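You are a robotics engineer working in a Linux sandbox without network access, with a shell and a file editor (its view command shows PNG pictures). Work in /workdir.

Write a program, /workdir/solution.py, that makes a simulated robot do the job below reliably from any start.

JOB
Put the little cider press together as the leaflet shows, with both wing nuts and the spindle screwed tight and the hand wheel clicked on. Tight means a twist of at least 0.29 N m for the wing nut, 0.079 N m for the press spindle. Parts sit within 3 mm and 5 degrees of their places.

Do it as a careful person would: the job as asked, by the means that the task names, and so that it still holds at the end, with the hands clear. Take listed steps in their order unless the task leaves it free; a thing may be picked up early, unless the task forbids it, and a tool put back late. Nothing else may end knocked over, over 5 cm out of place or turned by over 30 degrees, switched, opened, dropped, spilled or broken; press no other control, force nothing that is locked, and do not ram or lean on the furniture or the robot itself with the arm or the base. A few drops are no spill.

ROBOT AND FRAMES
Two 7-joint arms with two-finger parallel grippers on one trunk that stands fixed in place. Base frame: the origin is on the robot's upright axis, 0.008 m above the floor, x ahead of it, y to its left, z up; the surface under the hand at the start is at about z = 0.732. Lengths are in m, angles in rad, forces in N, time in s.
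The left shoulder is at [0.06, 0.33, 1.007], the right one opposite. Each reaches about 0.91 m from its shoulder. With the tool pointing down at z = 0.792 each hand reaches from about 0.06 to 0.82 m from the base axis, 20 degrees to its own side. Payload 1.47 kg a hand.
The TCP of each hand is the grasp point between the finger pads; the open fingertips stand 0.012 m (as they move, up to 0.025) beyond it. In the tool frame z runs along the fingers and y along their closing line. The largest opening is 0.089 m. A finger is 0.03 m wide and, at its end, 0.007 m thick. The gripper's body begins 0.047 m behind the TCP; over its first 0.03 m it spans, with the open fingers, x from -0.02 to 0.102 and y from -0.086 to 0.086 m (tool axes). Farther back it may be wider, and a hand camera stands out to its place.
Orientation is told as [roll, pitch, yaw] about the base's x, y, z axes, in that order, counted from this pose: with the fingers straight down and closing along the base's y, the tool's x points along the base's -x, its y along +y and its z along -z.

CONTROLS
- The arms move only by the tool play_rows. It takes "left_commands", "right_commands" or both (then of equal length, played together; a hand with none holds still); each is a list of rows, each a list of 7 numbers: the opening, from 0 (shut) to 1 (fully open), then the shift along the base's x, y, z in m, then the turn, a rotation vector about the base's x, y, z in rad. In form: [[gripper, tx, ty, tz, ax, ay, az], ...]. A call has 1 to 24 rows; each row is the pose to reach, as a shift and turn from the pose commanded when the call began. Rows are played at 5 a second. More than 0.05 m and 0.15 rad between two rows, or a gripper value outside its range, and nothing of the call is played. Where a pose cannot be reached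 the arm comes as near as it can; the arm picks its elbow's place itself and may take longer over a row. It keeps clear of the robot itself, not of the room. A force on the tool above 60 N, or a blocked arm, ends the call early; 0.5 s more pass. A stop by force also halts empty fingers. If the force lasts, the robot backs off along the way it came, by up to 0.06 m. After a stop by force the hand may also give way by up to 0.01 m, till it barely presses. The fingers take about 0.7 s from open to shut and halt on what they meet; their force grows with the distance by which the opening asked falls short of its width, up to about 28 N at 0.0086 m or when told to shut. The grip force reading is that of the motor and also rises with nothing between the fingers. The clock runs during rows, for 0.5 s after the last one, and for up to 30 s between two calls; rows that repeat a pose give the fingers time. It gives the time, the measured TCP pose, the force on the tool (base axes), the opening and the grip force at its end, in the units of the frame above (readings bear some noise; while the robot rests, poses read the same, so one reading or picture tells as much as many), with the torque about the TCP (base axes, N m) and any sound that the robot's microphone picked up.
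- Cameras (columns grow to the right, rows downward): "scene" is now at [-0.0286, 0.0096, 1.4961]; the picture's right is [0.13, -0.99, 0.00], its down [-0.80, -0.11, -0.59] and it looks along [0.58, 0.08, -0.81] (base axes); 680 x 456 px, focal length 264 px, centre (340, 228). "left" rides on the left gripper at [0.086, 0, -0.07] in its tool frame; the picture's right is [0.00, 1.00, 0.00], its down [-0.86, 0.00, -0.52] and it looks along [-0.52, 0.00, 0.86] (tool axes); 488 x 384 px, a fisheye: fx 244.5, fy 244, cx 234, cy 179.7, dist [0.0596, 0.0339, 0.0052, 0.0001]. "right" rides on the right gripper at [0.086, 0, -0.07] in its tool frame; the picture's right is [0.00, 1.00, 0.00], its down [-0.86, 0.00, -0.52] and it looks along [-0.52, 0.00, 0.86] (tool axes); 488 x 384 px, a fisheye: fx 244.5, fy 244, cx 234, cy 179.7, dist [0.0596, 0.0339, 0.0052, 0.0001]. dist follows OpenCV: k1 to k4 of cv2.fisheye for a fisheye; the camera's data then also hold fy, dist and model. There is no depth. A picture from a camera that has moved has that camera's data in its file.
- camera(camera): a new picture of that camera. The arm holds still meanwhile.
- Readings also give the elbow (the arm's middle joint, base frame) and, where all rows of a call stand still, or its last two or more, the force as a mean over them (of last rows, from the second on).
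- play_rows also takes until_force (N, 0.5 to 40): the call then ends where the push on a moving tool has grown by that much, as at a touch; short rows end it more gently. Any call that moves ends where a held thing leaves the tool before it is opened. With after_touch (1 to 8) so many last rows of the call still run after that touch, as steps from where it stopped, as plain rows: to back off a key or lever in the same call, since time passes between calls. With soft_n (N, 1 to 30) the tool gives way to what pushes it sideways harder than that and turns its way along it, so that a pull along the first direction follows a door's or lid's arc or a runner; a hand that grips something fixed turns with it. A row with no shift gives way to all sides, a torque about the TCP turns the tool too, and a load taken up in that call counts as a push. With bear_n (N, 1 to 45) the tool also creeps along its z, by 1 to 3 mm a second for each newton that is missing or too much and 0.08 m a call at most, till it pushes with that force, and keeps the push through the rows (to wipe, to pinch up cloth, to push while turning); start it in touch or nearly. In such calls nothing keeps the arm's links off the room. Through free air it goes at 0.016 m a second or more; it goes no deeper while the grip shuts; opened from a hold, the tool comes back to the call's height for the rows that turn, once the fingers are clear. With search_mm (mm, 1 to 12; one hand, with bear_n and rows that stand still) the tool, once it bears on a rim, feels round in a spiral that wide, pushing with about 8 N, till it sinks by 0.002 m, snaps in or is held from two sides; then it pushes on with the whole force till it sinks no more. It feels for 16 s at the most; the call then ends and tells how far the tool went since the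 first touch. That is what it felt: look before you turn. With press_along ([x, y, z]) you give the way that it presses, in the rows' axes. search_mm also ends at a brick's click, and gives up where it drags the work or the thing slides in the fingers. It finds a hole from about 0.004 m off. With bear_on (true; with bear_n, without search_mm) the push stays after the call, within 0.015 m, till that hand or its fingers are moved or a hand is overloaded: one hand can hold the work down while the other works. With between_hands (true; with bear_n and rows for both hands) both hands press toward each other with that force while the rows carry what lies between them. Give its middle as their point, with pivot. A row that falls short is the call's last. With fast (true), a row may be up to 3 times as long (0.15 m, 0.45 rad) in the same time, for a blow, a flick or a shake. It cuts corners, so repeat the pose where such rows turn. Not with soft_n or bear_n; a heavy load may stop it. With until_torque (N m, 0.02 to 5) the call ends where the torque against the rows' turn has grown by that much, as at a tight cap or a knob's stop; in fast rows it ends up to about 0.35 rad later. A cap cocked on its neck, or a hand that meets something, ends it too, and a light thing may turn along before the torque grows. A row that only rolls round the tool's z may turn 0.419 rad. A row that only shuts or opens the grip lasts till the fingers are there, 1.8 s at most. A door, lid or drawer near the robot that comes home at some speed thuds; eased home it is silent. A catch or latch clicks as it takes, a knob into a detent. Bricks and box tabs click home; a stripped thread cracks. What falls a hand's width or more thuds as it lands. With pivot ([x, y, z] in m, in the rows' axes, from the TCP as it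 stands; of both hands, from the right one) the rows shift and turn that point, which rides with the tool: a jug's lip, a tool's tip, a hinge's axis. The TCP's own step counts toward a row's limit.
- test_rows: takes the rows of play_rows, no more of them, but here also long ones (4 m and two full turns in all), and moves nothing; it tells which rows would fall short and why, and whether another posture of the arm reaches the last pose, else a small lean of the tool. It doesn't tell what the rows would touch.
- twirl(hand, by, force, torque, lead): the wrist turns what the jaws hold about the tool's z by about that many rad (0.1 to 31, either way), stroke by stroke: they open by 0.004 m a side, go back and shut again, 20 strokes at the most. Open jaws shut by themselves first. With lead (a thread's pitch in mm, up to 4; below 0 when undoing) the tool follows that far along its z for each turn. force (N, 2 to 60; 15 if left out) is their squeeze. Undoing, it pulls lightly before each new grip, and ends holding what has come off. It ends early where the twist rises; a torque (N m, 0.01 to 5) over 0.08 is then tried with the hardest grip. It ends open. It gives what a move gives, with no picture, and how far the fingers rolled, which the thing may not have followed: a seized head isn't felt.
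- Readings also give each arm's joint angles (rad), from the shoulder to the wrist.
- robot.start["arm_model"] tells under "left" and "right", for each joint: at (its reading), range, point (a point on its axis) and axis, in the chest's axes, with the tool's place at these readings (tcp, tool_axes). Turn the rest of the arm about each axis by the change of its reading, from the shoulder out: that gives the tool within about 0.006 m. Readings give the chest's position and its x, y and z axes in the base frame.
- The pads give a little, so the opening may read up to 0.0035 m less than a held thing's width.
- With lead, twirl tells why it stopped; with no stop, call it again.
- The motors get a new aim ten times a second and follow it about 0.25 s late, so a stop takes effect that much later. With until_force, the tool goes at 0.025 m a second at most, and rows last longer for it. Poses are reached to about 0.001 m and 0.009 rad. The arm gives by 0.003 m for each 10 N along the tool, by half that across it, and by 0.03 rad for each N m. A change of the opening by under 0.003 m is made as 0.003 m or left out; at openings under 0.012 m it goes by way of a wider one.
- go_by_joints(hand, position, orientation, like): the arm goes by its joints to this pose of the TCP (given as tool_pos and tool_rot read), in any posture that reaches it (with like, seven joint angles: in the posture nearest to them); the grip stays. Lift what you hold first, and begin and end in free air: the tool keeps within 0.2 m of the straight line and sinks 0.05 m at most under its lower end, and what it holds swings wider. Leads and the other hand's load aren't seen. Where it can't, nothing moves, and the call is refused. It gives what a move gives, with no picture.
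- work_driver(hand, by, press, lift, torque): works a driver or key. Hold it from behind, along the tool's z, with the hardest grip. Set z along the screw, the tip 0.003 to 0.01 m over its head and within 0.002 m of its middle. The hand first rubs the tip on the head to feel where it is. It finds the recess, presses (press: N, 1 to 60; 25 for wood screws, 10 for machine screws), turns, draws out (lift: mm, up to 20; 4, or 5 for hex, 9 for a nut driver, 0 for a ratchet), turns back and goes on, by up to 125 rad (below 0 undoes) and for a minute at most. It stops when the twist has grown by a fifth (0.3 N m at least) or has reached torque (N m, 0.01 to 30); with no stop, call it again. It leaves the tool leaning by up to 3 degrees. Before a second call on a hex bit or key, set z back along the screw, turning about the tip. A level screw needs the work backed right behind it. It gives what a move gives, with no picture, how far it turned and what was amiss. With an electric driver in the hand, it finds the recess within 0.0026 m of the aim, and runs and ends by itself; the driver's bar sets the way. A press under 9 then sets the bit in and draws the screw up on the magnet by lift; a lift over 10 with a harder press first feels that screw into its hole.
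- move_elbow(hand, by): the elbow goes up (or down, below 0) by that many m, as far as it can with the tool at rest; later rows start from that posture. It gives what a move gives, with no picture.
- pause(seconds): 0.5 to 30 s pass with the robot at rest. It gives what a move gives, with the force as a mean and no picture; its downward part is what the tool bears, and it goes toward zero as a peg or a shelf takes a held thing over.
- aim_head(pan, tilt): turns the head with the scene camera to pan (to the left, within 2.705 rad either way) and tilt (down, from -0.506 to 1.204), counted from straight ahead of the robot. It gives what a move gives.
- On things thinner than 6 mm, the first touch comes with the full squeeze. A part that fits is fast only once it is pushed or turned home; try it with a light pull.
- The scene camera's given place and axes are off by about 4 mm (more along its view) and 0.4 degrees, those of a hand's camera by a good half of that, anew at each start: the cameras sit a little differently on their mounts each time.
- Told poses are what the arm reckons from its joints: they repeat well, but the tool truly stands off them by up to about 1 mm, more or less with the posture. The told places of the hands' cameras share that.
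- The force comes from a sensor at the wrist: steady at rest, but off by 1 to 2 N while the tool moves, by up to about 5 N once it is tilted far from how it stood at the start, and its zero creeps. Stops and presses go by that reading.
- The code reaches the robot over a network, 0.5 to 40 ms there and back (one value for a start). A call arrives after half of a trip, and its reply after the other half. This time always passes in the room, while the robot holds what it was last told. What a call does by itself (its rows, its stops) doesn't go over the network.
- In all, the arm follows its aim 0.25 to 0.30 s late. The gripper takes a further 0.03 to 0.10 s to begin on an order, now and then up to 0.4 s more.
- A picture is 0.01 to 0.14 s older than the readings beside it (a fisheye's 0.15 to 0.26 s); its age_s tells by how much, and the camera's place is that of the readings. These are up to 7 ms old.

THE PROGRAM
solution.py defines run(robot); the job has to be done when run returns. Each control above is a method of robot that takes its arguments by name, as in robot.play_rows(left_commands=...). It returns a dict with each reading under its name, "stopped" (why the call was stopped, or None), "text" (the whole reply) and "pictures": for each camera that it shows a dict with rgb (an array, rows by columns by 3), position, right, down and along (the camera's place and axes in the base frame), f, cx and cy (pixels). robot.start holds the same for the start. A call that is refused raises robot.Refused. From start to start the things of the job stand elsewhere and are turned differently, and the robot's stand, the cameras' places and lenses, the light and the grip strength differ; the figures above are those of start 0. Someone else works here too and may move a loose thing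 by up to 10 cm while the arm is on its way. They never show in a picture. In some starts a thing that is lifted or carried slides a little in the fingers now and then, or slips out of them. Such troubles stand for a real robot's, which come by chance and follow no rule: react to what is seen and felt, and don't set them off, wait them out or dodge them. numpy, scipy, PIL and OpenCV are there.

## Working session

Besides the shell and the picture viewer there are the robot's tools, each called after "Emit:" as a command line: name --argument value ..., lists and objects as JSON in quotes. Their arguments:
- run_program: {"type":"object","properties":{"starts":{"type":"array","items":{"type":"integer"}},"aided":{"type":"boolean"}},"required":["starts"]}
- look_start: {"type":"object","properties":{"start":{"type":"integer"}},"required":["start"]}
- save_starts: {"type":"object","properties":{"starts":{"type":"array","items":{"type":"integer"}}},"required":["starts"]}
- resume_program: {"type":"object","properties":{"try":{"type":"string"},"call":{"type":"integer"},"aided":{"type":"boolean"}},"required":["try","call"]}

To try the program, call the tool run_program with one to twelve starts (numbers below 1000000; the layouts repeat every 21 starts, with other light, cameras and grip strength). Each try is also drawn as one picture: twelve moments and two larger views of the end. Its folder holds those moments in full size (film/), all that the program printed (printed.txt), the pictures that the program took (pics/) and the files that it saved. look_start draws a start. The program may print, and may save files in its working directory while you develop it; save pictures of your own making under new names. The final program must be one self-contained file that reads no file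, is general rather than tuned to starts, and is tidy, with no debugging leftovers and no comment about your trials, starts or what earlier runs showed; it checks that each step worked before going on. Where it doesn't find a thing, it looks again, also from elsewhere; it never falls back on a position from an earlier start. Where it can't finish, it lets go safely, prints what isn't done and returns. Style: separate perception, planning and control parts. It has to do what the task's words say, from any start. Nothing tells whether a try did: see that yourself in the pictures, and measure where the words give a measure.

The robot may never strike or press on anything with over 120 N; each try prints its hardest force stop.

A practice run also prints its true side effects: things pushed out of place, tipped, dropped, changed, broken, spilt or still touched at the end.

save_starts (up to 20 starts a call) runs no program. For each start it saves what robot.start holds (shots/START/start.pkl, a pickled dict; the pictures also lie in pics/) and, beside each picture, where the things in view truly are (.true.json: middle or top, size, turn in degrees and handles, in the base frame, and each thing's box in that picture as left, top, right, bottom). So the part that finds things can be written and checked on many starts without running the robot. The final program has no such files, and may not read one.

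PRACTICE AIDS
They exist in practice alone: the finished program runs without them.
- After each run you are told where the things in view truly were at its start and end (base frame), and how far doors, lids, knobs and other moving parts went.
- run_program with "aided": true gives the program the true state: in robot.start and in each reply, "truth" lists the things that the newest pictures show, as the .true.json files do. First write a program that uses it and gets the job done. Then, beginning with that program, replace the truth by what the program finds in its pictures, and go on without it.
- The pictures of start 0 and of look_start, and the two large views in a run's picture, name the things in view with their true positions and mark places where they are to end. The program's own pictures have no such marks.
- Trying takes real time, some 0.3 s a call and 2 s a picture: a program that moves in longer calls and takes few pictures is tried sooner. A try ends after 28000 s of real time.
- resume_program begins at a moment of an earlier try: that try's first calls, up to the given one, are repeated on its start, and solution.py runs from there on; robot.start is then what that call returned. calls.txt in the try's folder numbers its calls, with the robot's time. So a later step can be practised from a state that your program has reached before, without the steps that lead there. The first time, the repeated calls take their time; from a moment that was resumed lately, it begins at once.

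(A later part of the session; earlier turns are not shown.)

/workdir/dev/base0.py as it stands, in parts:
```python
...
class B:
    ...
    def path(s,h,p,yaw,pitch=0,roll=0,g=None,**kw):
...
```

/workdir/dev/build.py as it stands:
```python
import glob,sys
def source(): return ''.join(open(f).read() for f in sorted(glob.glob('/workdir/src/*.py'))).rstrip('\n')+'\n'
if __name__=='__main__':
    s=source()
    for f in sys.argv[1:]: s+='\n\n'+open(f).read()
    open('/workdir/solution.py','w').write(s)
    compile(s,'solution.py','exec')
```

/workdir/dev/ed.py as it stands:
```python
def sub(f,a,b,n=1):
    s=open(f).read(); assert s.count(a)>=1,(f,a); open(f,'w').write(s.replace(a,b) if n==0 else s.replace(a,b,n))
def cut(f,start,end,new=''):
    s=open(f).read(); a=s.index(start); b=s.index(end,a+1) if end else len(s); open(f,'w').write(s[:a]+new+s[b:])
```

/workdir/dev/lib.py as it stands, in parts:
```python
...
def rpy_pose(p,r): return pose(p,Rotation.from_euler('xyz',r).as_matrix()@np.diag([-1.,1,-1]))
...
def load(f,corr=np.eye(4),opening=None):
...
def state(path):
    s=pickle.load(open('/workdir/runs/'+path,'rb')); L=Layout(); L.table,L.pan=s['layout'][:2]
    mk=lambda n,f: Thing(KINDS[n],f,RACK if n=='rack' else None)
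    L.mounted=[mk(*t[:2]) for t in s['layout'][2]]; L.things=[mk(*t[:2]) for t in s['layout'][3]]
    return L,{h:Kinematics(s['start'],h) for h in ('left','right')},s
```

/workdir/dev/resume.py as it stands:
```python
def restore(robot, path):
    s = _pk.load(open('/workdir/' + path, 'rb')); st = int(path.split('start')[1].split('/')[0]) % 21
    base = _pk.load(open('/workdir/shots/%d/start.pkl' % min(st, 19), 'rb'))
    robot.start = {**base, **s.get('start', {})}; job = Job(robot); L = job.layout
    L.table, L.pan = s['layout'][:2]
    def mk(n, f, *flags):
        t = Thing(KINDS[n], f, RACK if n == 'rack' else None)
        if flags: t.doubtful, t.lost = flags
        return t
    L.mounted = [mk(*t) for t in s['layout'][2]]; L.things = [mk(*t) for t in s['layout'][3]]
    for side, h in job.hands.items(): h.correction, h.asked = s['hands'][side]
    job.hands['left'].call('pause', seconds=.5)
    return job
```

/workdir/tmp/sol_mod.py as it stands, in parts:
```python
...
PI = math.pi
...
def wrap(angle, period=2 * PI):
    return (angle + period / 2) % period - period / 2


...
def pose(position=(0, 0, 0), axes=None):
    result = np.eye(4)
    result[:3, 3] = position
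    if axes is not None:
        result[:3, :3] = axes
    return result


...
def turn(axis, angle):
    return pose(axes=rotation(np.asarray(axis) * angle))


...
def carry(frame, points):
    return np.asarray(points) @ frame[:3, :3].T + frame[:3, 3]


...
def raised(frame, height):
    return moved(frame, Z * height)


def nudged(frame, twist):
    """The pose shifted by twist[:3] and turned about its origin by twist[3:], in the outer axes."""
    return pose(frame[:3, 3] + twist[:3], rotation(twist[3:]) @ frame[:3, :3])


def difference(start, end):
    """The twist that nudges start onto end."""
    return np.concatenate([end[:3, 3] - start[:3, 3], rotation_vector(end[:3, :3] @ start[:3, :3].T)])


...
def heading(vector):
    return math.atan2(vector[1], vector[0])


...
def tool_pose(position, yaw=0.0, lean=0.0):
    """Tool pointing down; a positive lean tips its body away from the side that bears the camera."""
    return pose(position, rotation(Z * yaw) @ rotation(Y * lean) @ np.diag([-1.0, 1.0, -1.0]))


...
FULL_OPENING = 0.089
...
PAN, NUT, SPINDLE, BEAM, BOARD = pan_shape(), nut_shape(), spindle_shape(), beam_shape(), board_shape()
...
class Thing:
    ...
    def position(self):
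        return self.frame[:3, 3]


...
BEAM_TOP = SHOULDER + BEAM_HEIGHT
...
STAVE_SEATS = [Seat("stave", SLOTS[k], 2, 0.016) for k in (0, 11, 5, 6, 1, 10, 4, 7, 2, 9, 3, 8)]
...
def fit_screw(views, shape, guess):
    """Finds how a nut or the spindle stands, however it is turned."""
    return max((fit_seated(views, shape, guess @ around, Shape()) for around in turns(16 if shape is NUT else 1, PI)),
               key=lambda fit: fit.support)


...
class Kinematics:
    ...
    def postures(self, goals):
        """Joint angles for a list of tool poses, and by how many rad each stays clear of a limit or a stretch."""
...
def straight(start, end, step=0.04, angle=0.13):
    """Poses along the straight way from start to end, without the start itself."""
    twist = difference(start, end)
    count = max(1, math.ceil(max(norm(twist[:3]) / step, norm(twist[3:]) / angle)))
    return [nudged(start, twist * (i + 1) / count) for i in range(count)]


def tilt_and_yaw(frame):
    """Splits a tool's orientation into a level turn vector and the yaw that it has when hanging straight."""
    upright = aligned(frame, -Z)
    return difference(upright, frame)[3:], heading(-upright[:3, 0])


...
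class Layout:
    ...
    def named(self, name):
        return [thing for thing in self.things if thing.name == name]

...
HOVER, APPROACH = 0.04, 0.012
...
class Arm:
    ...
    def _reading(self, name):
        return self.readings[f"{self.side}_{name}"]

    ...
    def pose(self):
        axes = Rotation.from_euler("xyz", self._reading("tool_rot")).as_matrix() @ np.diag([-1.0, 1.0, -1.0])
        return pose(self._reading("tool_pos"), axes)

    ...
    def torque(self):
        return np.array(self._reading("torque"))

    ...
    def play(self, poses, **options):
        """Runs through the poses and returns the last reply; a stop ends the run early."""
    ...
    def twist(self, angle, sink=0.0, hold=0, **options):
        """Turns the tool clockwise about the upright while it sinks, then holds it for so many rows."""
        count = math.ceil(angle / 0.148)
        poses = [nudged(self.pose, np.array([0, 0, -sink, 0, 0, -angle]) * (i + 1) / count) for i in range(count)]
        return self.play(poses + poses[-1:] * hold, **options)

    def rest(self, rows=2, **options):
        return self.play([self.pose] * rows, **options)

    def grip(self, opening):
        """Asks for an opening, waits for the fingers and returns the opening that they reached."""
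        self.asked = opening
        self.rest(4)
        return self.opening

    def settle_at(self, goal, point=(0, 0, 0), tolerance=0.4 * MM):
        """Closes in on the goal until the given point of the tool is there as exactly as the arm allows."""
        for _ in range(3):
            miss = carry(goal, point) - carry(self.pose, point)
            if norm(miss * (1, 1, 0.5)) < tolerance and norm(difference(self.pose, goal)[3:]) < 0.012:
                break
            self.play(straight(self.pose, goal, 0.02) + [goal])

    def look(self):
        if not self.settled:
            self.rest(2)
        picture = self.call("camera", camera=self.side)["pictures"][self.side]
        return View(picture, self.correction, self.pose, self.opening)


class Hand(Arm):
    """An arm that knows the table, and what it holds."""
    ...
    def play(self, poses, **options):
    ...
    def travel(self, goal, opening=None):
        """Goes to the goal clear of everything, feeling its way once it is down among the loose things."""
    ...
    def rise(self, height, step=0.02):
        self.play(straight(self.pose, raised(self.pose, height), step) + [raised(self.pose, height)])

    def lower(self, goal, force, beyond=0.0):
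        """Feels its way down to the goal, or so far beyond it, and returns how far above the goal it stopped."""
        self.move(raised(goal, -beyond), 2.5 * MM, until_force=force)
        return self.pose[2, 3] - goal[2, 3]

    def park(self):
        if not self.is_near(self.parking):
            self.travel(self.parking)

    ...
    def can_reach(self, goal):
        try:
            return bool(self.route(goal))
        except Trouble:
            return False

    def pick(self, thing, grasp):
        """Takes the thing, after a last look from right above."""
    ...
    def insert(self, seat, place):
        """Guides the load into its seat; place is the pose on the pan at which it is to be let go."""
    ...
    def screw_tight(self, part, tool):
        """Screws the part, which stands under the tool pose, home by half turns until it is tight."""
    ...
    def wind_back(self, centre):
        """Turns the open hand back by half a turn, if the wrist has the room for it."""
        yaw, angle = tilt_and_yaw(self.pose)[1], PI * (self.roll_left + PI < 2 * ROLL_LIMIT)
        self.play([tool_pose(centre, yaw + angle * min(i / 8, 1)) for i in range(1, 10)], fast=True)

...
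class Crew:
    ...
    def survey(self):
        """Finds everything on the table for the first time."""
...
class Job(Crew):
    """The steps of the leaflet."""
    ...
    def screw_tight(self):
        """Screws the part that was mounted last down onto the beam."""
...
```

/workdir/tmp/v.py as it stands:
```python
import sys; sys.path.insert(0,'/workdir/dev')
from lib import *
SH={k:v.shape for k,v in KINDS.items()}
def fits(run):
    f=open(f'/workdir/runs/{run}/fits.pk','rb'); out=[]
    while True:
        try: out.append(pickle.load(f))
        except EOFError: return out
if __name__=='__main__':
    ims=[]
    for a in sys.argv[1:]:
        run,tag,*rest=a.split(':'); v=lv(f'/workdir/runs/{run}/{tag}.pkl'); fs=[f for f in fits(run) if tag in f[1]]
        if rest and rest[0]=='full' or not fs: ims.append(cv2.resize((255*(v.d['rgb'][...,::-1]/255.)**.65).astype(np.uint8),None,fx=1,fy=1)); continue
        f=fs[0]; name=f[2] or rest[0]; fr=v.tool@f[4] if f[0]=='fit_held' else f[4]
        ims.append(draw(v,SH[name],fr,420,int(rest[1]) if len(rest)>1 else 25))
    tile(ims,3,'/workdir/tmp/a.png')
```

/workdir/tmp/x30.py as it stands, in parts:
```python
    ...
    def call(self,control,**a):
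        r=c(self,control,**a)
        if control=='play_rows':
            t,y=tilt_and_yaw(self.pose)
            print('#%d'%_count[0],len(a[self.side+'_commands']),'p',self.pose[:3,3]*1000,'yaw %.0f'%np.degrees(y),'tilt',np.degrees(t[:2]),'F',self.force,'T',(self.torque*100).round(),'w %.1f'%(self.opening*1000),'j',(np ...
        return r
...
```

Emit:
resume_program --try "025_start26" --call 381 --aided true

```text
start 26: the program ran to its end; ended at 947 s after 77 calls; force stops 0; side effects: none; picture: runs/026_start26/film.png
truly, at the start (base frame, m): press pan middle [0.653, 0.019, 0.84], turned -82.0 degrees; oak stave middle [0.629, 0.418, 0.794], turned -67.0 degrees; oak stave middle [0.681, 0.44, 0.794], turned -67.0 degrees; oak stave middle [0.646, 0.379, 0.794], turned -67.0 degrees; oak stave middle [0.697, 0.401, 0.794], turned -67.0 degrees; oak stave middle [0.662, 0.34, 0.794], turned -67.0 degrees; oak stave middle [0.714, 0.362, 0.794], turned -67.0 degrees; oak stave middle [0.678, 0.302, 0.794], turned -67.0 degrees; oak stave middle [0.73, 0.323, 0.794], turned -67.0 degrees; oak stave middle [0.695, 0.263, 0.794], turned -67.0 degrees; oak stave middle [0.746, 0.285, 0.794], turned -67.0 degrees; oak stave middle [0.711, 0.224, 0.794], turned -67.0 degrees; oak stave middle [0.762, 0.246, 0.794], turned -67.0 degrees; drain plate middle [0.361, 0.418, 0.744], turned 26.0 degrees; basket hoop middle [0.393, 0.194, 0.744], turned 97.0 degrees; press ram middle [0.717, -0.175, 0.793], turned -80.0 degrees
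truly, at the end (base frame, m): press pan middle [0.55, 0.038, 0.84], turned -82.0 degrees; oak stave middle [0.536, 0.101, 0.814], turned -67.0 degrees; oak stave middle [0.509, 0.079, 0.814], turned 143.0 degrees; oak stave middle [0.57, 0.106, 0.814], turned -97.0 degrees; oak stave middle [0.522, -0.013, 0.814], turned -127.0 degrees; oak stave middle [0.615, 0.001, 0.814], turned -36.0 degrees; oak stave middle [0.588, -0.021, 0.814], turned 113.0 degrees; oak stave middle [0.622, 0.066, 0.814], turned -157.0 degrees; oak stave middle [0.601, 0.093, 0.814], turned -127.0 degrees; oak stave middle [0.501, 0.014, 0.814], turned -157.0 degrees; oak stave middle [0.496, 0.047, 0.814], turned -7.0 degrees; oak stave middle [0.627, 0.032, 0.814], turned -6.0 degrees; drain plate middle [0.562, 0.039, 0.774], turned 170.0 degrees; basket hoop middle [0.561, 0.04, 0.856], turned 15.0 degrees; press ram middle [0.561, 0.04, 0.829], turned 18.0 degrees; press crossbar middle [0.561, 0.04, 0.923], turned 98.0 degrees
 [ 32  39  19 156  -8 119 150]
#71 3 p [576.9 -62.6 960.3] yaw 123 tilt [-0.2 -0.4] F [ 0.  -0.4  0.1] T [ 3.  0. 33.] w 16.8 j [ 33  39  19 156  -8 120 153]
#72 3 p [576.9 -62.6 960.3] yaw 121 tilt [-0.2 -0.4] F [ 0.3  0.  -0.2] T [-15.  -6.  27.] w 16.8 j [ 33  39  18 156  -8 120 156]
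#73 3 p [576.8 -62.6 960.3] yaw 119 tilt [-0.3 -0.3] F [ 1.   0.4 -0.3] T [-8. -5. 16.] w 16.8 j [ 34  39  18 156  -8 120 160]
#74 3 p [576.9 -62.6 960.3] yaw 117 tilt [-0.3 -0.4] F [ 0.2 -0.4 -0.5] T [18.  8. 43.] w 16.8 j [ 34  39  17 156  -8 120 163]
#75 4 p [576.8 -62.6 960.2] yaw 116 tilt [-0.3 -0.3] F [ 0.1 -0.3 -0.5] T [5. 1. 0.] w 58.0 j [ 34  39  17 156  -8 120 164]
#76 3 p [ 577.   -62.9 1000.3] yaw 116 tilt [-0.3 -0.3] F [ 0.  -0.6  0.1] T [10.  0. -1.] w 58.0 j [ 35  37  17 147  -7 131 164]
   twists  S2 S0 S0 S1 S0 S2 S2 S1 S-1 S1 S2 S2 13 14 20 10 8 10 7 8 3 5 5 0 0 4 14 24 33 27 16 43 tilt 0.4
   fit_screw  v0077r sup 0.57 n 139 at [577.3 -62.1 932.6] d [0.5 0.2 0.3] [ -0.2  -0.2 139. ]
............................................................................................................................................................................................................................................................................................................................................................................................................................................................................................................................................................................................................................................................................................................................................................................................................................................................................................................................................................................................................................................................................................................................................................................................................................................................................................................................................................................................................................................................................................................................................................
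```

```bash
cd /workdir && sed -n '4,34p;50,66p' runs/026_start26/printed.txt | cut -c1-150
```

```text
#5 17 p [576.7 -62.8 960.3] yaw -24 tilt [ 0.2 -0.4] F [-0.3 -0.5  0. ] T [ 7. -3. -1.] w 59.6 j [ -18   51   84  155  -40  125 -200]
   #5 lower 4N left -0.7 dxy [-0.1 -0.5] F [-0.3 -0.5  0. ]
#6 2 p [577.4 -61.5 961.6] yaw -23 tilt [-0.4  0.1] F [-0.2  0.   0.2] T [ 1. -3. -1.] w 59.6 j [ -16   52   84  153  -40  127 -200]
#7 2 p [576.2 -62.7 960.7] yaw -23 tilt [0.2 0.1] F [0.2 0.1 0.1] T [-1.  3.  0.] w 59.6 j [ -17   52   84  154  -39  126 -201]
#8 2 p [577.2 -62.6 960.5] yaw -23 tilt [0.2 0.1] F [-0.1  0.1 -0.2] T [-1. -1.  0.] w 59.6 j [ -17   52   84  154  -40  126 -201]
#9 4 p [577.2 -62.7 960.9] yaw -23 tilt [0.  0.1] F [-0.6 -0.6 -0.3] T [-1. -2. -1.] w 17.9 j [ -17   52   84  154  -40  126 -201]
#10 22 p [576.7 -62.4 960.2] yaw 156 tilt [0.2 0.1] F [-2.4 -1.4  0.3] T [ 6. -8.  2.] w 17.9 j [ 23  40  30 156 -12 120  97]
#11 4 p [577.2 -62.2 960.5] yaw 156 tilt [ 0.2 -0.1] F [ 0.3 -0.1 -0.2] T [ 2.  4. -1.] w 58.0 j [ 23  40  30 156 -12 120  97]
#12 9 p [576.6 -63.  960.3] yaw -23 tilt [ 0.1 -0.4] F [-0.2  0.  -0.2] T [ 0. -2.  0.] w 58.0 j [ -16   50   82  156  -38  124 -201]
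#13 4 p [576.4 -62.2 960.1] yaw -23 tilt [ 0.1 -0.3] F [ 0.  -0.2  0.2] T [4. 2. 0.] w 17.9 j [ -16   50   82  155  -38  125 -201]
#14 22 p [577.4 -62.7 959.7] yaw 156 tilt [-0.2  0.2] F [2.7 0.9 0.1] T [-4.  1.  0.] w 17.9 j [ 20  41  34 155 -14 121  98]
#15 4 p [576.9 -62.7 959.5] yaw 157 tilt [-0.2  0.2] F [ 0.1  0.1 -0.1] T [-1.  2.  0.] w 58.0 j [ 20  41  34 155 -14 121  98]
#16 9 p [576.6 -62.4 960.9] yaw -24 tilt [-0.2 -0.2] F [ 0.   0.1 -0.2] T [-1.  0. -1.] w 58.0 j [ -17   52   83  154  -40  126 -200]
#17 4 p [576.6 -62.4 960.8] yaw -24 tilt [-0.2 -0.2] F [ 0.  -0.5 -0.3] T [2. 4. 1.] w 17.9 j [ -16   52   83  154  -40  126 -200]
#18 22 p [577.4 -62.6 960.4] yaw 156 tilt [ 0.2 -0.1] F [ 0.4 -1.8  0.1] T [-1.  8.  0.] w 17.9 j [ 23  40  30 156 -12 120  97]
#19 4 p [577.  -62.1 960.4] yaw 156 tilt [ 0.2 -0.1] F [-0.3 -0.1  0. ] T [ 2. -5. -1.] w 57.5 j [ 23  40  30 156 -12 120  97]
#20 9 p [576.7 -61.9 961.2] yaw -23 tilt [ 0.3 -0.1] F [0.2 0.  0.1] T [ 1.  3. -1.] w 57.5 j [ -15   50   80  155  -37  125 -202]
#21 4 p [576.6 -62.5 961.1] yaw -23 tilt [ 0.2 -0.1] F [ 0.2 -0.4  0. ] T [ 2.  3. -2.] w 17.9 j [ -15   50   80  155  -37  125 -202]
#22 22 p [577.1 -62.7 960.3] yaw 156 tilt [-0.2 -0.1] F [3.3 0.8 0.4] T [-2.  6.  1.] w 17.9 j [ 22  40  31 156 -13 121  97]
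#23 4 p [576.5 -62.6 959.4] yaw 156 tilt [-0.3 -0.1] F [0.  0.1 0. ] T [ 0.  1. -1.] w 57.5 j [ 22  40  31 156 -13 121  98]
#24 9 p [576.6 -61.4 961.5] yaw -23 tilt [-0.1 -0.3] F [0.1 0.  0.1] T [0. 2. 0.] w 57.5 j [ -15   51   82  154  -39  125 -201]
#25 4 p [576.7 -62.4 961.6] yaw -24 tilt [-0.2 -0.2] F [-0.4 -0.6 -0.3] T [ 2.  0. -1.] w 17.9 j [ -15   51   82  154  -39  125 -201]
#26 22 p [577.  -62.5 961. ] yaw 156 tilt [0.3 0.2] F [-1.  -2.3  1.5] T [0. 1. 0.] w 17.9 j [ 24  40  29 155 -11 121  96]
#27 4 p [577.  -62.3 960. ] yaw 156 tilt [0.4 0.1] F [ 0.4 -0.1 -0.2] T [ 2.  6. -1.] w 57.5 j [ 24  40  29 156 -11 120  96]
#28 9 p [576.  -62.3 961.5] yaw -23 tilt [ 0.3 -0.1] F [ 0.  -0.1 -0.1] T [ 1.  1. -1.] w 57.5 j [ -14   50   80  155  -36  125 -202]
#29 4 p [576.2 -62.4 961.5] yaw -23 tilt [ 0.2 -0.1] F [ 0.2  0.1 -0.1] T [ 4.  1. -1.] w 17.9 j [ -14   50   80  155  -36  125 -202]
#30 22 p [577.4 -62.8 960.8] yaw 156 tilt [-0.1 -0.2] F [ 3.3 -1.  -0.2] T [0. 4. 2.] w 17.9 j [ 23  40  31 155 -13 121  98]
#31 4 p [576.4 -62.1 960.2] yaw 157 tilt [-0.2 -0.2] F [ 0.2 -0.1 -0.2] T [ 1.  2. -1.] w 57.5 j [ 22  40  31 156 -13 121  97]
#32 9 p [576.7 -62.1 961. ] yaw -24 tilt [-0.  -0.1] F [-0.2 -0.3  0. ] T [ 5. -4.  0.] w 57.5 j [ -15   51   81  154  -38  125 -201]
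#33 4 p [576.5 -62.4 961.1] yaw -23 tilt [-0.  -0.1] F [-1.1 -1.5  0.1] T [-7.  2. -1.] w 17.9 j [ -15   50   81  154  -38  125 -202]
#34 22 p [577.3 -62.8 960.7] yaw 156 tilt [0.2 0.1] F [ 0.3 -2.3  0.8] T [4. 0. 2.] w 17.9 j [ 25  40  28 155 -11 121  96]
#50 22 p [577.1 -62.4 959.7] yaw 156 tilt [0.  0.4] F [-1.3 -2.9  0. ] T [4. 1. 2.] w 17.9 j [ 23  41  30 154 -12 122  97]
#51 4 p [577.  -61.8 959.9] yaw 157 tilt [0.1 0.4] F [ 0.2 -0.2 -0.3] T [5. 4. 0.] w 58.0 j [ 23  41  30 154 -12 122  96]
#52 9 p [576.4 -62.4 960.5] yaw -23 tilt [0.1 0.3] F [ 0.1 -0.3 -0.4] T [6. 3. 0.] w 58.0 j [ -14   50   79  154  -36  125 -203]
#53 4 p [576.5 -62.5 961. ] yaw -23 tilt [0.1 0.2] F [ 0.8  0.2 -0.1] T [ 6.  7. -1.] w 17.9 j [ -14   50   79  154  -36  126 -203]
#54 22 p [577.2 -62.7 960.4] yaw 156 tilt [-0.  -0.5] F [ 1.5  0.2 -0.4] T [16. -9.  2.] w 17.9 j [ 26  39  27 156 -12 119  96]
#55 3 p [577.2 -62.7 960.4] yaw 154 tilt [-0.1 -0.5] F [ 1.3  0.1 -0.5] T [15. -2. 13.] w 17.9 j [ 26  39  27 156 -11 119 100]
#56 3 p [577.2 -62.7 960.4] yaw 153 tilt [-0.  -0.6] F [-0.5 -0.5  0.2] T [-9.  8. 14.] w 17.9 j [ 26  39  26 156 -11 119 102]
#57 3 p [577.1 -62.7 960.3] yaw 151 tilt [-0.1 -0.5] F [ 0.3 -0.6 -0.2] T [ 6.  6. 20.] w 17.9 j [ 27  39  26 157 -11 119 106]
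#58 3 p [577.1 -62.7 960.3] yaw 149 tilt [-0.1 -0.6] F [ 0.3 -0.2 -0.1] T [11.  1. 10.] w 17.9 j [ 27  39  25 157 -11 119 109]
#59 3 p [577.1 -62.7 960.3] yaw 147 tilt [-0.1 -0.4] F [ 0.8  0.  -0.2] T [14.  2.  8.] w 17.9 j [ 28  39  25 157 -11 119 113]
#60 3 p [577.  -62.7 960.3] yaw 145 tilt [-0.1 -0.4] F [-0.9 -0.9  0.3] T [-4.  0. 10.] w 17.9 j [ 28  39  24 157 -10 119 116]
#61 3 p [577.  -62.7 960.3] yaw 142 tilt [-0.1 -0.4] F [ 0.5 -0.2 -0.2] T [15.  2.  7.] w 17.9 j [ 29  39  24 157 -10 119 120]
#62 3 p [577.  -62.7 960.3] yaw 141 tilt [-0.1 -0.5] F [-0.6 -0.6 -0.1] T [-2.  4.  8.] w 17.7 j [ 29  39  23 157 -10 119 123]
#63 3 p [577.  -62.8 960.3] yaw 138 tilt [-0.1 -0.4] F [ 0.6  0.2 -0.2] T [11. -4.  3.] w 17.7 j [ 29  39  23 157 -10 119 126]
#64 3 p [577.  -62.8 960.3] yaw 136 tilt [-0.1 -0.4] F [-0.7 -0.5  0. ] T [-4.  2.  5.] w 17.7 j [ 30  39  22 157 -10 119 130]
#65 3 p [577.  -62.8 960.3] yaw 135 tilt [-0.1 -0.5] F [ 0.1 -0.1  0.1] T [-3.  7.  5.] w 17.3 j [ 30  39  22 157  -9 119 133]
#66 3 p [577.  -62.8 960.3] yaw 132 tilt [-0.1 -0.5] F [ 0.5  0.4 -0.3] T [12. -4.  0.] w 17.3 j [ 31  39  21 157  -9 119 137]
```

```bash
cd /workdir && sed -n '191,202p' runs/025_start28/printed.txt | cut -c1-150; sed -n '486,500p' runs/025_start28/calls.txt | tr '\n' ';'; python3 - <<'E'
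import sys; sys.path.insert(0,'/workdir/dev')
from lib import *
for f in sorted(glob.glob('/workdir/runs/025_start28/state*.pk'))[-5:-2]:
    L,K,s=state(f.split('runs/')[1]); r=s['readings']; P=rpy_pose(r['right_tool_pos'],r['right_tool_rot'])
    print(f[-12:],r['right_joint angles'],r['right_tool_pos'],r['right_tool_rot'],K['right'].postures([P])); print([l for l in r['text'].split('\n') if len(l)>90])
print(K['right'].limits.T)
E
ls runs/018_start3 | tail -8; grep -n -B3 -A6 slipped runs/018_start3/printed.txt | cut -c1-220 | head -30
```

```text
   search nut sup 0.18 n 454 at [440.8 -60.1 753.6] scores [0.61, 0.48, 0.4]
   search nut sup 0.53 n 426 at [773.3 -85.1 749.5] scores [1.2, 0.44, 0.39]
Trouble: the right arm falls short.
== #494 mounting the nut t=941 real=1019
Trouble: the right arm falls short.
== #502 mounting the nut t=949 real=1025
Trouble: the right arm falls short.
== #510 mounting the nut t=957 real=1031
Trouble: the right arm falls short.
== #518 mounting the nut t=966 real=1037
Trouble: the right arm falls short.
Not done: mounting the nut; screwing the nut tight; mounting the spindle; screwing the spindle tight; mounting the wheel; clicking the wheel on.
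486 928.9 s play_rows;487 934.2 s play_rows;488 935.0 s play_rows;489 936.0 s play_rows;490 936.0 s camera;491 937.8 s play_rows;492 939.0 s play_rows;493 940.1 s play_rows;494 940.9 s play_rows;495 942.5 s play_rows;496 943.4 s play_rows;497 944.4 s play_rows;498 944.4 s camera;499 946.0 s play_rows;500 947.1 s play_rows;state0462.pk [0.681, -0.003, -0.007, 1.794, 0.0, 1.354, -0.894] [0.4336, -0.0323, 1.0542] [-0.002, -0.002, -1.574] (array([[ 0.67, -0.  ,  0.  ,  1.79, -0.  ,  1.35, -0.89]]), array([1.13]))
[]
state0494.pk [3.061, -1.349, -1.581, 1.117, -1.885, 1.698, 1.585] [0.7264, -0.0541, 0.8995] [0.021, 0.516, 2.55] (array([[ 0.52,  0.81,  0.  ,  1.17, -0.56,  1.02,  1.38]]), array([0.59]))
['right hand out of reach, approached as far as the arm can: row 1 (row 1: joint 1 at its end (1 is at the shoulder); short by 0.005 m and 0.0 rad)']
state0502.pk [3.06, -1.391, -1.52, 1.122, -1.946, 1.737, 1.587] [0.7255, -0.0542, 0.8986] [0.016, 0.513, 2.537] (array([[ 0.52,  0.81,  0.  ,  1.17, -0.56,  1.02,  1.39]]), array([0.59]))
['right hand out of reach, approached as far as the arm can: row 1 (row 1: joint 1 at its end (1 is at the shoulder); short by 0.005 m and 0.0 rad)']
[[-3.05 -2.02 -3.05 -0.05 -3.05 -1.66 -3.05]
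 [ 3.05  2.06  3.05  3.16  3.05  3.11  3.05]]
v0098l.pkl
v0101l.pkl
v0114l.pkl
v0122l.pkl
v0125l.pkl
v0133l.pkl
v0141l.pkl
v0144l.pkl
76-  File "solution.py", line 1396, in travel
77-    reply = self.play(brisk + brisk[-1:])
78-  File "solution.py", line 1383, in play
79:    raise Trouble(f"the {thing.name} has slipped out of the fingers")
80:<run_path>.Trouble: the stave has slipped out of the fingers
```

```bash
cd /workdir && cat > tmp/t9.py <<'E'
import sys; sys.path.insert(0,'/workdir/dev')
from lib import *
for run in sys.argv[1:]:
    out={'left':[],'right':[]}
    for f in sorted(glob.glob(f'{run}/state*.pk')):
        r=pickle.load(open(f,'rb'))['readings']
        for h in out:
            v='%d'%round(r[h+'_joint angles'][2]*10)
            if not out[h] or out[h][-1]!=v: out[h].append(v)
    print(run[-7:],'L',*out['left'],'| R',*out['right'])
E
python3 tmp/t9.py runs/025_start*; python3 tmp/v.py 025_start34:v0262l:full 025_start34:v0266l:full 025_start33:v0325l:hoop 2>&1 | tail -1; ls runs/025_start34 | grep v02[67]; ls runs/018_start3 | grep -v ^v
```

```text
start23 L -1 1 5 3 2 3 6 4 2 3 0 1 4 0 3 2 1 -1 -3 | R -2 -4 -5 5 3 -7 -9 -8
start24 L -1 1 5 6 7 6 9 8 6 7 3 7 6 0 3 2 0 | R -6 -7 -3 5 3 7 2 1 -3 -5 -7
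start25 L -1 1 6 4 2 4 6 3 2 3 0 2 3 -1 1 -4 9 | R -3 -5 -6 2 1 -2 0 6 23 22 26 21 23
start26 L -2 0 2 0 1 2 5 4 2 -1 0 2 3 -2 -3 -7 -5 -6 -7 -8 | R -3 -5 -2 6 3 9 6 -1 -3 -5 -7
start27 L -1 1 6 3 2 3 6 4 2 3 0 2 4 -2 2 0 -2 -4 -5 | R -6 -7 -3 5 4 -6 -8 -9 -8
start28 L -9 -4 1 -6 -5 -7 -3 -2 0 -1 1 -2 1 -3 2 3 4 5 -6 -7 | R 1 -3 -2 8 5 0 -16 -15
start29 L -5 -1 1 -6 0 1 2 3 6 5 2 3 0 1 -2 4 -1 4 -2 1 0 -2 -4 -6 | R -3 -5 -2 16 5 -3 -4 -7 -8 -9
start30 L -10 -4 2 5 8 7 10 9 7 8 3 5 1 7 2 -2 2 1 | R 4 -1 2 7 8 17 8 -3 -4 -7 -8
start31 L -2 0 4 2 0 1 2 5 3 2 -1 3 -2 0 3 0 -6 1 -4 | R 1 -3 3 21 22 15 22 20 14 -4 19 17 19
start32 L -4 -2 1 -3 -4 1 -9 -15 -13 -17 -13 -20 -17 -13 -6 -4 -7 -8 | R -3 -5 -6 4 3 -6 4 0 -3 3 4 9 17 5 12
start33 L -2 1 8 20 23 22 21 26 20 19 15 23 12 13 14 16 9 8 7 6 | R 1 -3 10 9 5 22 23 24
start34 L -2 0 5 -5 9 15 11 10 13 21 22 23 24 23 5 | R 0 -4 1 -2 -3 -6 -7
FileNotFoundError: [Errno 2] No such file or directory: '/workdir/runs/025_start34/v0266l.pkl'
v0262l.pkl
v0265l.pkl
v0268l.pkl
v0271l.pkl
v0275r.pkl
v0277r.pkl
v0279r.pkl
calls.txt
film.png
fits.pk
printed.txt
solution.py
state0000.pk
state0019.pk
state0049.pk
state0079.pk
state0098.pk
state0122.pk
state0141.pk
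```

```bash
cd /workdir && cat > tmp/x31.py <<'E'
def J(h): return (np.array(h._reading('joint angles'))*100).round().astype(int)
def run(robot):
    if robot.start['time']>1: return fork(robot)
    job=Job(robot); job.survey(); L=job.layout; h=job.hands['left']
    thing=min(L.named('stave'),key=lambda t:t.position[0])
    h,plan=job.plan(thing,lambda s:[L.pan@p for p in STAVE_SEATS[2].places],.016); h.pick(thing,plan.grasp)
    h.travel(tool_pose((.42,.08,1.15),PI)); r=job.hands['right']
    c=carry(h.pose@thing.frame,Z*.02)
    for yaw,lean in ((PI/2+PI,1.1),(PI/2+PI-.7,1.1)):
        sight = carry(turn(Y, -0.42), Z * .17) + (0.086, 0, -0.07)
        r.travel(tool_pose(c,yaw,-lean if 0 else lean)@pose(-sight) if 0 else tool_pose(c,yaw+PI,lean)@pose(-sight),FULL_OPENING); print(r.look().tag)
    h.travel(tool_pose((.42,.08,1.15),PI/2)); print(r.look().tag); r.park()
    for p,y in (((.33,.56,1.1),PI+2),((.4,.1,1.1),PI-2.6),((.6,.1,1.1),PI),((.33,.5,1.1),PI+2.6),((.6,.4,1.1),PI)):
        h.travel(tool_pose(p,y)); P=h.pose; nom=h.kinematics.postures([P])[0][0]; t=h.readings['time']
        print('at',J(h),'nom',(nom*100).round(),h._reading('elbow'))
        if p[0]==.6 and p[1]==.1:
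            h.call('move_elbow',hand='left',by=.3); print(' elbow',J(h),h._reading('elbow'),h.readings['time']-t,difference(P,h.pose)*1000)
        if p[0]!=.6 and p[1]!=.5 or p[1]==.4:
            rep=h.call('go_by_joints',hand='left',position=h._reading('tool_pos'),orientation=h._reading('tool_rot'),like=list(map(float,nom)))
            print(' gbj',J(h),h._reading('elbow'),h.readings['time']-t,difference(P,h.pose)*1000,h.opening)
    print('.'*1500)
def fork(robot):
    job=restore(robot,'runs/025_start26/state0381.pk')
    def st(h,tag): print(tag,'yaw %.1f'%np.degrees(tilt_and_yaw(h.pose)[1]),'F',h.force,'T',(h.torque*100).round(),'w %.1f'%(h.opening*1000),'t',h.readings['time'])
    def screw(self,part,tool):
        self.grip(.07); self.lower(tool,4); self.settle_at(tool)
        for i in range(20):
            self.grip(.024)
            r=self.twist(min(PI,self.roll_left),0,until_torque=.15); st(self,'S%d %s'%(i,bool(r['stopped'])))
            if r['stopped']:
                for k in range(30):
                    self.twist(.02,hold=2); st(self,' +')
                    if self.torque[2]>.45: break
                self.rest(4); st(self,' rest')
                for k in range(7):
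                    self.play([nudged(self.pose,np.array([0,0,0,0,0,.12]))]*2); st(self,' --')
                    if self.torque[2]<-.05: break
                for k in range(36):
                    self.play([nudged(self.pose,np.array([0,0,0,0,0,.015]))]*3); print('%.0f'%(self.torque[2]*100),end=' ')
                st(self,'undone'); self.grip(.07); return self.rise(HOVER)
            self.grip(.07); self.wind_back(tool[:3,3])
    Hand.screw_tight=screw
    try: job.screw_tight()
    except Trouble as e: print(e)
    print('.'*1500)
E
python3 dev/build.py dev/dbg.py dev/resume.py tmp/x31.py
```

```text
(no output)
```

Emit:
resume_program --try "025_start26" --call 381 --aided true

```text
start 26: the program ran to its end; ended at 1005 s after 123 calls; force stops 0; side effects: none; picture: runs/027_start26/film.png
truly, at the start (base frame, m): press pan middle [0.653, 0.019, 0.84], turned -82.0 degrees; oak stave middle [0.629, 0.418, 0.794], turned -67.0 degrees; oak stave middle [0.681, 0.44, 0.794], turned -67.0 degrees; oak stave middle [0.646, 0.379, 0.794], turned -67.0 degrees; oak stave middle [0.697, 0.401, 0.794], turned -67.0 degrees; oak stave middle [0.662, 0.34, 0.794], turned -67.0 degrees; oak stave middle [0.714, 0.362, 0.794], turned -67.0 degrees; oak stave middle [0.678, 0.302, 0.794], turned -67.0 degrees; oak stave middle [0.73, 0.323, 0.794], turned -67.0 degrees; oak stave middle [0.695, 0.263, 0.794], turned -67.0 degrees; oak stave middle [0.746, 0.285, 0.794], turned -67.0 degrees; oak stave middle [0.711, 0.224, 0.794], turned -67.0 degrees; oak stave middle [0.762, 0.246, 0.794], turned -67.0 degrees; drain plate middle [0.361, 0.418, 0.744], turned 26.0 degrees; basket hoop middle [0.393, 0.194, 0.744], turned 97.0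 degrees; press ram middle [0.717, -0.175, 0.793], turned -80.0 degrees
truly, at the end (base frame, m): press pan middle [0.55, 0.038, 0.84], turned -82.0 degrees; oak stave middle [0.536, 0.101, 0.814], turned -67.0 degrees; oak stave middle [0.508, 0.079, 0.814], turned 143.0 degrees; oak stave middle [0.57, 0.106, 0.814], turned -97.0 degrees; oak stave middle [0.522, -0.013, 0.814], turned -127.0 degrees; oak stave middle [0.555, -0.026, 0.814], turned -97.0 degrees; oak stave middle [0.615, 0.001, 0.814], turned -36.0 degrees; oak stave middle [0.588, -0.021, 0.814], turned 113.0 degrees; oak stave middle [0.622, 0.066, 0.814], turned -157.0 degrees; oak stave middle [0.601, 0.093, 0.814], turned -127.0 degrees; oak stave middle [0.501, 0.014, 0.814], turned -157.0 degrees; oak stave middle [0.496, 0.047, 0.814], turned -7.0 degrees; oak stave middle [0.627, 0.032, 0.814], turned -6.0 degrees; basket hoop middle [0.561, 0.04, 0.856], turned 15.0 degrees; press ram middle [0.561, 0.04, 0.829], turned 18.0 degrees; press crossbar middle [0.561, 0.04, 0.923], turned 99.0 degrees
0.2 -0.3 -0.4] T [ 0. -5. 28.] w 25.5 t 948.9
 + yaw -81.8 F [-0.6 -0.9  0.3] T [15.  5. 50.] w 25.5 t 950.6
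   #77 r ! stopped in row 4 (right hand): the held thing left the tool; the commanded pose is now the measured one
 rest yaw -82.5 F [-0.3 -0.1 -0.4] T [ 3. -4.  0.] w 26.0 t 952.0
 -- yaw -75.8 F [ 0.  -0.1 -0.6] T [ 2. -1. -1.] w 23.9 t 953.0
 -- yaw -68.6 F [-0.1 -0.1 -0.6] T [ 3. -2. -2.] w 23.9 t 954.0
 -- yaw -62.0 F [-0.1 -0.1 -0.5] T [ 2. -1.  0.] w 23.9 t 955.0
 -- yaw -55.0 F [ 0.2 -0.4 -0.5] T [ 7.  2. -1.] w 23.9 t 955.9
 -- yaw -48.3 F [ 0.1 -0.1 -0.5] T [ 2.  1. -1.] w 23.9 t 956.9
 -- yaw -41.2 F [ 0.2 -0.5  0.1] T [8. 3. 0.] w 23.9 t 957.9
 -- yaw -34.4 F [-0.2 -0.7 -0.3] T [12. -3.  0.] w 23.9 t 958.9
-1 -1 -1 0 -1 0 0 0 0 -1 -1 0 -1 -1 -1 -1 -1 -1 -1 -1 -2 -7 -13 0 -1 -1 0 -1 -1 -1 -2 -5 -13 -18 -1 0 undone yaw -3.6 F [-0.1 -0.7 -0.2] T [10. -2.  0.] w 23.9 t 1002.3
   fit_screw  v0123r sup 0.65 n 133 at [577.1 -62.4 932.7] d [0.3 0.  0.4] [ -0.2  -0.2 147.1]
............................................................................................................................................................................................................................................................................................................................................................................................................................................................................................................................................................................................................................................................................................................................................................................................................................................................................................................................................................................................................................................................................................................................................................................................................................................................................................................................................................................................................................................................................................................................................................
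```

Emit:
run_program --starts '[0]' --aided true

```text
start 0: the program crashed; ended at 85 s after 27 calls; force stops 0; side effects: press stave is still touched; picture: runs/028_start0/film.png
truly, at the start (base frame, m): press pan middle [0.57, 0.1, 0.838], turned -85.0 degrees; oak stave middle [0.651, 0.557, 0.792], turned -95.0 degrees; oak stave middle [0.707, 0.552, 0.792], turned -95.0 degrees; oak stave middle [0.647, 0.515, 0.792], turned -95.0 degrees; oak stave middle [0.703, 0.51, 0.792], turned -95.0 degrees; oak stave middle [0.644, 0.473, 0.792], turned -95.0 degrees; oak stave middle [0.699, 0.468, 0.792], turned -95.0 degrees; oak stave middle [0.64, 0.432, 0.792], turned -95.0 degrees; oak stave middle [0.696, 0.426, 0.792], turned -95.0 degrees; oak stave middle [0.636, 0.39, 0.792], turned -95.0 degrees; oak stave middle [0.692, 0.385, 0.792], turned -95.0 degrees; oak stave middle [0.632, 0.348, 0.792], turned -95.0 degrees; oak stave middle [0.688, 0.343, 0.792], turned -95.0 degrees; drain plate middle [0.441, 0.566, 0.742], turned 25.0 degrees; basket hoop middle [0.328, 0.343, 0.742], turned 34.0 degrees; press ram middle [0.634, -0.101, 0.791], turned -87.0 degrees
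truly, at the end (base frame, m): press pan middle [0.57, 0.1, 0.838], turned -85.0 degrees; oak stave middle [0.651, 0.557, 0.792], turned -95.0 degrees; oak stave middle [0.707, 0.552, 0.792], turned -95.0 degrees; oak stave middle [0.647, 0.515, 0.792], turned -95.0 degrees; oak stave middle [0.703, 0.51, 0.792], turned -95.0 degrees; oak stave middle [0.644, 0.473, 0.792], turned -95.0 degrees; oak stave middle [0.699, 0.468, 0.792], turned -95.0 degrees; oak stave middle [0.64, 0.432, 0.792], turned -95.0 degrees; oak stave middle [0.696, 0.426, 0.792], turned -95.0 degrees; oak stave middle [0.636, 0.39, 0.792], turned -95.0 degrees; oak stave middle [0.692, 0.385, 0.792], turned -95.0 degrees; oak stave middle [0.423, 0.079, 1.098], turned -90.0 degrees; oak stave middle [0.688, 0.343, 0.792], turned -95.0 degrees; drain plate middle [0.441, 0.566, 0.742], turned 25.0 degrees; basket hoop middle [0.328, 0.343, 0.742], turned 34.0 degrees; press ram middle [0.634, -0.101, 0.791], turned -87.0 degrees
  calibrate [ 1.3  1.6 -1.2 -0.8  0.4 -1. ] 0.77
   find_pan  sup 0.64 n 2274 at [581.4 102.1 730. ]
   search rack sup 0.64 n 3796 at [669.4 451.5 730. ] scores [1.01, 0.8, 0.77]
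   search board sup 0.57 n 660 at [ 662.5 -206.6  731.2] scores [1.24, 0.7, 0.54]
   search hoop sup 0.77 n 419 at [327.1 346.  730.9] scores [1.62, 0.35, 0.34]
   search ram sup 0.74 n 700 at [ 634.2 -100.1  730.8] scores [1.44, 0.61, 0.48]
   search plate sup 0.60 n 274 at [440.1 568.6 730.4] scores [1.21, 0.49, 0.38]
   search beam sup 0.64 n 375 at [ 382.6 -213.3  730.3] scores [1.42, 0.93, 0.7]
   search wheel sup 0.60 n 722 at [ 713.3 -364.5  730.6] scores [1.4, 0.4, 0.35]
   search spindle sup 0.47 n 520 at [431.6 -91.1 746.8] scores [1.03, 0.65, 0.53]
   search nut sup 0.58 n 434 at [ 744.5 -230.3  741.6] scores [1.29, 1.08, 0.45]
   search nut sup 0.51 n 420 at [ 608.2 -208.1  750.1] scores [1.08, 0.52, 0.45]
   fit_resting stave v0022l sup 0.68 n 79 at [632.6 348.9 740. ] d [ 0.7 -0.5 -0.1] [ 0.   0.  -0.2]
   #24 lower 5N left 0.3 dxy [ 0.7 -0.3] F [-0.5 -0.1 -0.6]
   #25 shut 9.9 F [-0.4 -0.1 -0.4] tilt 6
Traceback (most recent call last):
  File "solution.py", line 1480, in route
    return plan(self.pose, self.roll, goal)
  File "solution.py", line 1048, in plan_route
    raise Trouble("no free way leads there")
<run_path>.Trouble: no free way leads there

During handling of the above exception, another exception occurred:

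Traceback (most recent call last):
  File "solution.py", line 2028, in run
    r.travel(tool_pose(c,yaw,-lean if 0 else lean)@pose(-sight) if 0 else tool_pose(c,yaw+PI,lean)@pose(-sight),FULL_OPENING); print(r.look().tag)
    ~~~~~~~~^^^^^^^^^^^^^^^^^^^^^^^^^^^^^^^^^^^^^^^^^^^^^^^^^^^^^^^^^^^^^^^^^^^^^^^^^^^^^^^^^^^^^^^^^^^^^^^^^^^^^^^^^^^^^^^^^
  File "solution.py", line 1490, in travel
    points, path = self.points(), self.route(goal)
                                  ~~~~~~~~~~^^^^^^
  File "solution.py", line 1483, in route
    return plan(self.pose, self.roll, self.junction) + plan(self.junction, roll, goal)
                                                       ~~~~^^^^^^^^^^^^^^^^^^^^^^^^^^^
  File "solution.py", line 1048, in plan_route
    raise Trouble("no free way leads there")
<run_path>.Trouble: no free way leads there
```

```bash
cd /workdir && cut -c1-170 runs/027_start26/printed.txt; tail -n +15 runs/028_start0/printed.txt | cut -c1-200
```

```text
   fit_screw  v0003r sup 0.52 n 151 at [576.7 -62.4 939.7] d [-0.1  0.5 -1. ] [-0.2  0.1 -0.1]
   #6 lower 4N left -0.6 dxy [0.4 0.5] F [0. 0. 0.]
S0 False yaw 156.6 F [ 0.5 -0.4 -0.1] T [6. 4. 1.] w 24.8 t 800.6
S1 False yaw 156.7 F [ 0.   0.3 -0.3] T [3. 1. 1.] w 23.9 t 811.5
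S2 False yaw 156.4 F [-0.3  0.   0. ] T [ 2. -4.  1.] w 24.4 t 822.5
S3 False yaw 156.3 F [-0.1 -0.4 -0.2] T [3. 1. 0.] w 24.4 t 833.4
S4 False yaw 156.5 F [-0.3  0.2  0.2] T [2. 1. 1.] w 23.9 t 844.2
S5 False yaw 156.5 F [ 0.1  0.2 -0.6] T [3. 5. 1.] w 24.8 t 855.1
S6 False yaw 156.3 F [-0.1 -0.6 -0.6] T [1. 1. 1.] w 23.7 t 866.0
S7 False yaw 156.4 F [ 0.  -0.4 -0.4] T [2. 4. 1.] w 23.9 t 877.0
S8 False yaw 156.6 F [ 0.1 -0.5  0.4] T [ 4.  4. -2.] w 24.4 t 887.9
S9 False yaw 156.3 F [ 0.7  0.2 -0.7] T [3. 9. 1.] w 24.4 t 898.8
S10 False yaw 156.5 F [ 0.   0.4 -0.1] T [4. 1. 2.] w 23.9 t 909.7
S11 False yaw 156.6 F [ 0.2 -0.7 -0.6] T [5. 2. 1.] w 24.4 t 920.6
S12 True yaw -63.0 F [-0.2 -0.4 -0.3] T [ 7. -2. -1.] w 23.7 t 928.3
 + yaw -64.2 F [-0.2 -0.2 -0.4] T [ 4. -3. -1.] w 23.7 t 929.5
 + yaw -65.5 F [ 0.1 -0.3 -0.6] T [ 5.  0. -1.] w 23.7 t 930.6
 + yaw -66.5 F [-0.2 -0.3 -0.4] T [ 7. -5.  0.] w 23.9 t 931.8
 + yaw -67.6 F [-0.3  0.1 -0.2] T [ 4. -5.  5.] w 24.4 t 933.0
 + yaw -68.8 F [ 0.1 -0.3 -0.4] T [ 6.  1. 14.] w 25.3 t 934.2
 + yaw -69.5 F [ 0.   0.  -0.4] T [ 0. -4. 20.] w 25.5 t 935.4
 + yaw -71.4 F [ 0.2 -0.4 -0.5] T [ 7.  2. -1.] w 23.9 t 937.1
 + yaw -72.3 F [-0.1 -0.2 -0.5] T [ 4. -2.  2.] w 24.4 t 938.3
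 + yaw -73.2 F [-0.1  0.  -0.7] T [ 1. -1.  8.] w 24.8 t 939.5
 + yaw -74.6 F [ 0.  -0.1  0. ] T [5. 5. 5.] w 24.8 t 941.2
 + yaw -75.6 F [ 0.3 -0.4 -0.3] T [ 7.  1. 13.] w 25.3 t 942.4
 + yaw -77.1 F [ 0.1 -0.3 -0.3] T [ 5.  1. -1.] w 26.5 t 944.2
 + yaw -78.1 F [ 0.5  0.3 -0.7] T [1. 4. 2.] w 23.7 t 945.4
 + yaw -78.9 F [ 0.1 -0.3 -0.5] T [4. 3. 7.] w 23.9 t 946.5
 + yaw -80.1 F [ 0.3 -0.2 -0.4] T [ 2.  0. 17.] w 24.8 t 947.7
 + yaw -81.1 F [-0.2 -0.3 -0.4] T [ 0. -5. 28.] w 25.5 t 948.9
 + yaw -81.8 F [-0.6 -0.9  0.3] T [15.  5. 50.] w 25.5 t 950.6
   #77 r ! stopped in row 4 (right hand): the held thing left the tool; the commanded pose is now the measured one
 rest yaw -82.5 F [-0.3 -0.1 -0.4] T [ 3. -4.  0.] w 26.0 t 952.0
 -- yaw -75.8 F [ 0.  -0.1 -0.6] T [ 2. -1. -1.] w 23.9 t 953.0
 -- yaw -68.6 F [-0.1 -0.1 -0.6] T [ 3. -2. -2.] w 23.9 t 954.0
 -- yaw -62.0 F [-0.1 -0.1 -0.5] T [ 2. -1.  0.] w 23.9 t 955.0
 -- yaw -55.0 F [ 0.2 -0.4 -0.5] T [ 7.  2. -1.] w 23.9 t 955.9
 -- yaw -48.3 F [ 0.1 -0.1 -0.5] T [ 2.  1. -1.] w 23.9 t 956.9
 -- yaw -41.2 F [ 0.2 -0.5  0.1] T [8. 3. 0.] w 23.9 t 957.9
 -- yaw -34.4 F [-0.2 -0.7 -0.3] T [12. -3.  0.] w 23.9 t 958.9
-1 -1 -1 0 -1 0 0 0 0 -1 -1 0 -1 -1 -1 -1 -1 -1 -1 -1 -2 -7 -13 0 -1 -1 0 -1 -1 -1 -2 -5 -13 -18 -1 0 undone yaw -3.6 F [-0.1 -0.7 -0.2] T [10. -2.  0.] w 23.9 t 1002.3
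   fit_screw  v0123r sup 0.65 n 133 at [577.1 -62.4 932.7] d [0.3 0.  0.4] [ -0.2  -0.2 147.1]
..........................................................................................................................................................................
   #24 lower 5N left 0.3 dxy [ 0.7 -0.3] F [-0.5 -0.1 -0.6]
   #25 shut 9.9 F [-0.4 -0.1 -0.4] tilt 6
Traceback (most recent call last):
  File "solution.py", line 1480, in route
    return plan(self.pose, self.roll, goal)
  File "solution.py", line 1048, in plan_route
    raise Trouble("no free way leads there")
<run_path>.Trouble: no free way leads there

During handling of the above exception, another exception occurred:

Traceback (most recent call last):
  File "solution.py", line 2028, in run
    r.travel(tool_pose(c,yaw,-lean if 0 else lean)@pose(-sight) if 0 else tool_pose(c,yaw+PI,lean)@pose(-sight),FULL_OPENING); print(r.look().tag)
    ~~~~~~~~^^^^^^^^^^^^^^^^^^^^^^^^^^^^^^^^^^^^^^^^^^^^^^^^^^^^^^^^^^^^^^^^^^^^^^^^^^^^^^^^^^^^^^^^^^^^^^^^^^^^^^^^^^^^^^^^^
  File "solution.py", line 1490, in travel
    points, path = self.points(), self.route(goal)
                                  ~~~~~~~~~~^^^^^^
  File "solution.py", line 1483, in route
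    return plan(self.pose, self.roll, self.junction) + plan(self.junction, roll, goal)
                                                       ~~~~^^^^^^^^^^^^^^^^^^^^^^^^^^^
  File "solution.py", line 1048, in plan_route
    raise Trouble("no free way leads there")
<run_path>.Trouble: no free way leads there
```

```bash
cd /workdir && python3 - <<'E'
import sys; sys.path.insert(0,'dev')
from ed import *
f='tmp/x31.py'
cut(f,"    for yaw,lean in ((PI/2+PI","    for p,y in","""    sight = carry(turn(Y, -0.42), Z * .17) + (0.086, 0, -0.07)
    for yaw,lean in ((PI+1.1,1.5),(PI+.8,1.4),(PI+1.1,1.2)):
        g=tool_pose(c,yaw,lean)@pose(-sight)
        if r.can_reach(g): r.travel(g,FULL_OPENING); break
    for y in (0,.8,1.6):
        h.travel(tool_pose((.42,.08,1.15),PI+y)); print(r.look().tag)
    r.park()
""")
cut(f,"            if r['stopped']:\n","            self.grip(.07); self.wind_back","""            if r['stopped']:
                def curve(step,n,end):
                    for k in range(n):
                        self.play([nudged(self.pose,np.array([0,0,0,0,0,step]))]*3); print('%.1f:%.0f/%.0f'%(np.degrees(tilt_and_yaw(self.pose)[1]),self.torque[2]*100,self.opening*1000),end=' ')
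                        if self.torque[2]>end: break
                    print()
                def see():
                    self.grip(.07); self.settle_at(raised(self.pose,tool[2,3]+.04-self.pose[2,3])); f=fit_screw([self.look()],NUT,pose((*tool[:2,3],job.layout.table+BEAM_TOP)))
                    return heading(f.frame[:3,0])
                for dz,dy in ((.0115,0),(0,PI/2)):
                    for step,n,end in ((-.015,40,.55),(.015,30,9)):
                        y=see()+dy; y=wrap(y+1.9,PI)-1.9; g=tool_pose(tool[:3,3]+Z*dz,y)
                        self.play(straight(self.pose,raised(g,.03))); self.lower(g,4); self.settle_at(g); self.grip(0); st(self,'grip'); curve(step,n,end)
                return see()
""")
E
python3 dev/build.py dev/dbg.py dev/resume.py tmp/x31.py
```

```text
(no output)
```

Emit:
resume_program --try "027_start26" --call 0 --aided true

```text
refused: call: 1 to 504 in that try
```

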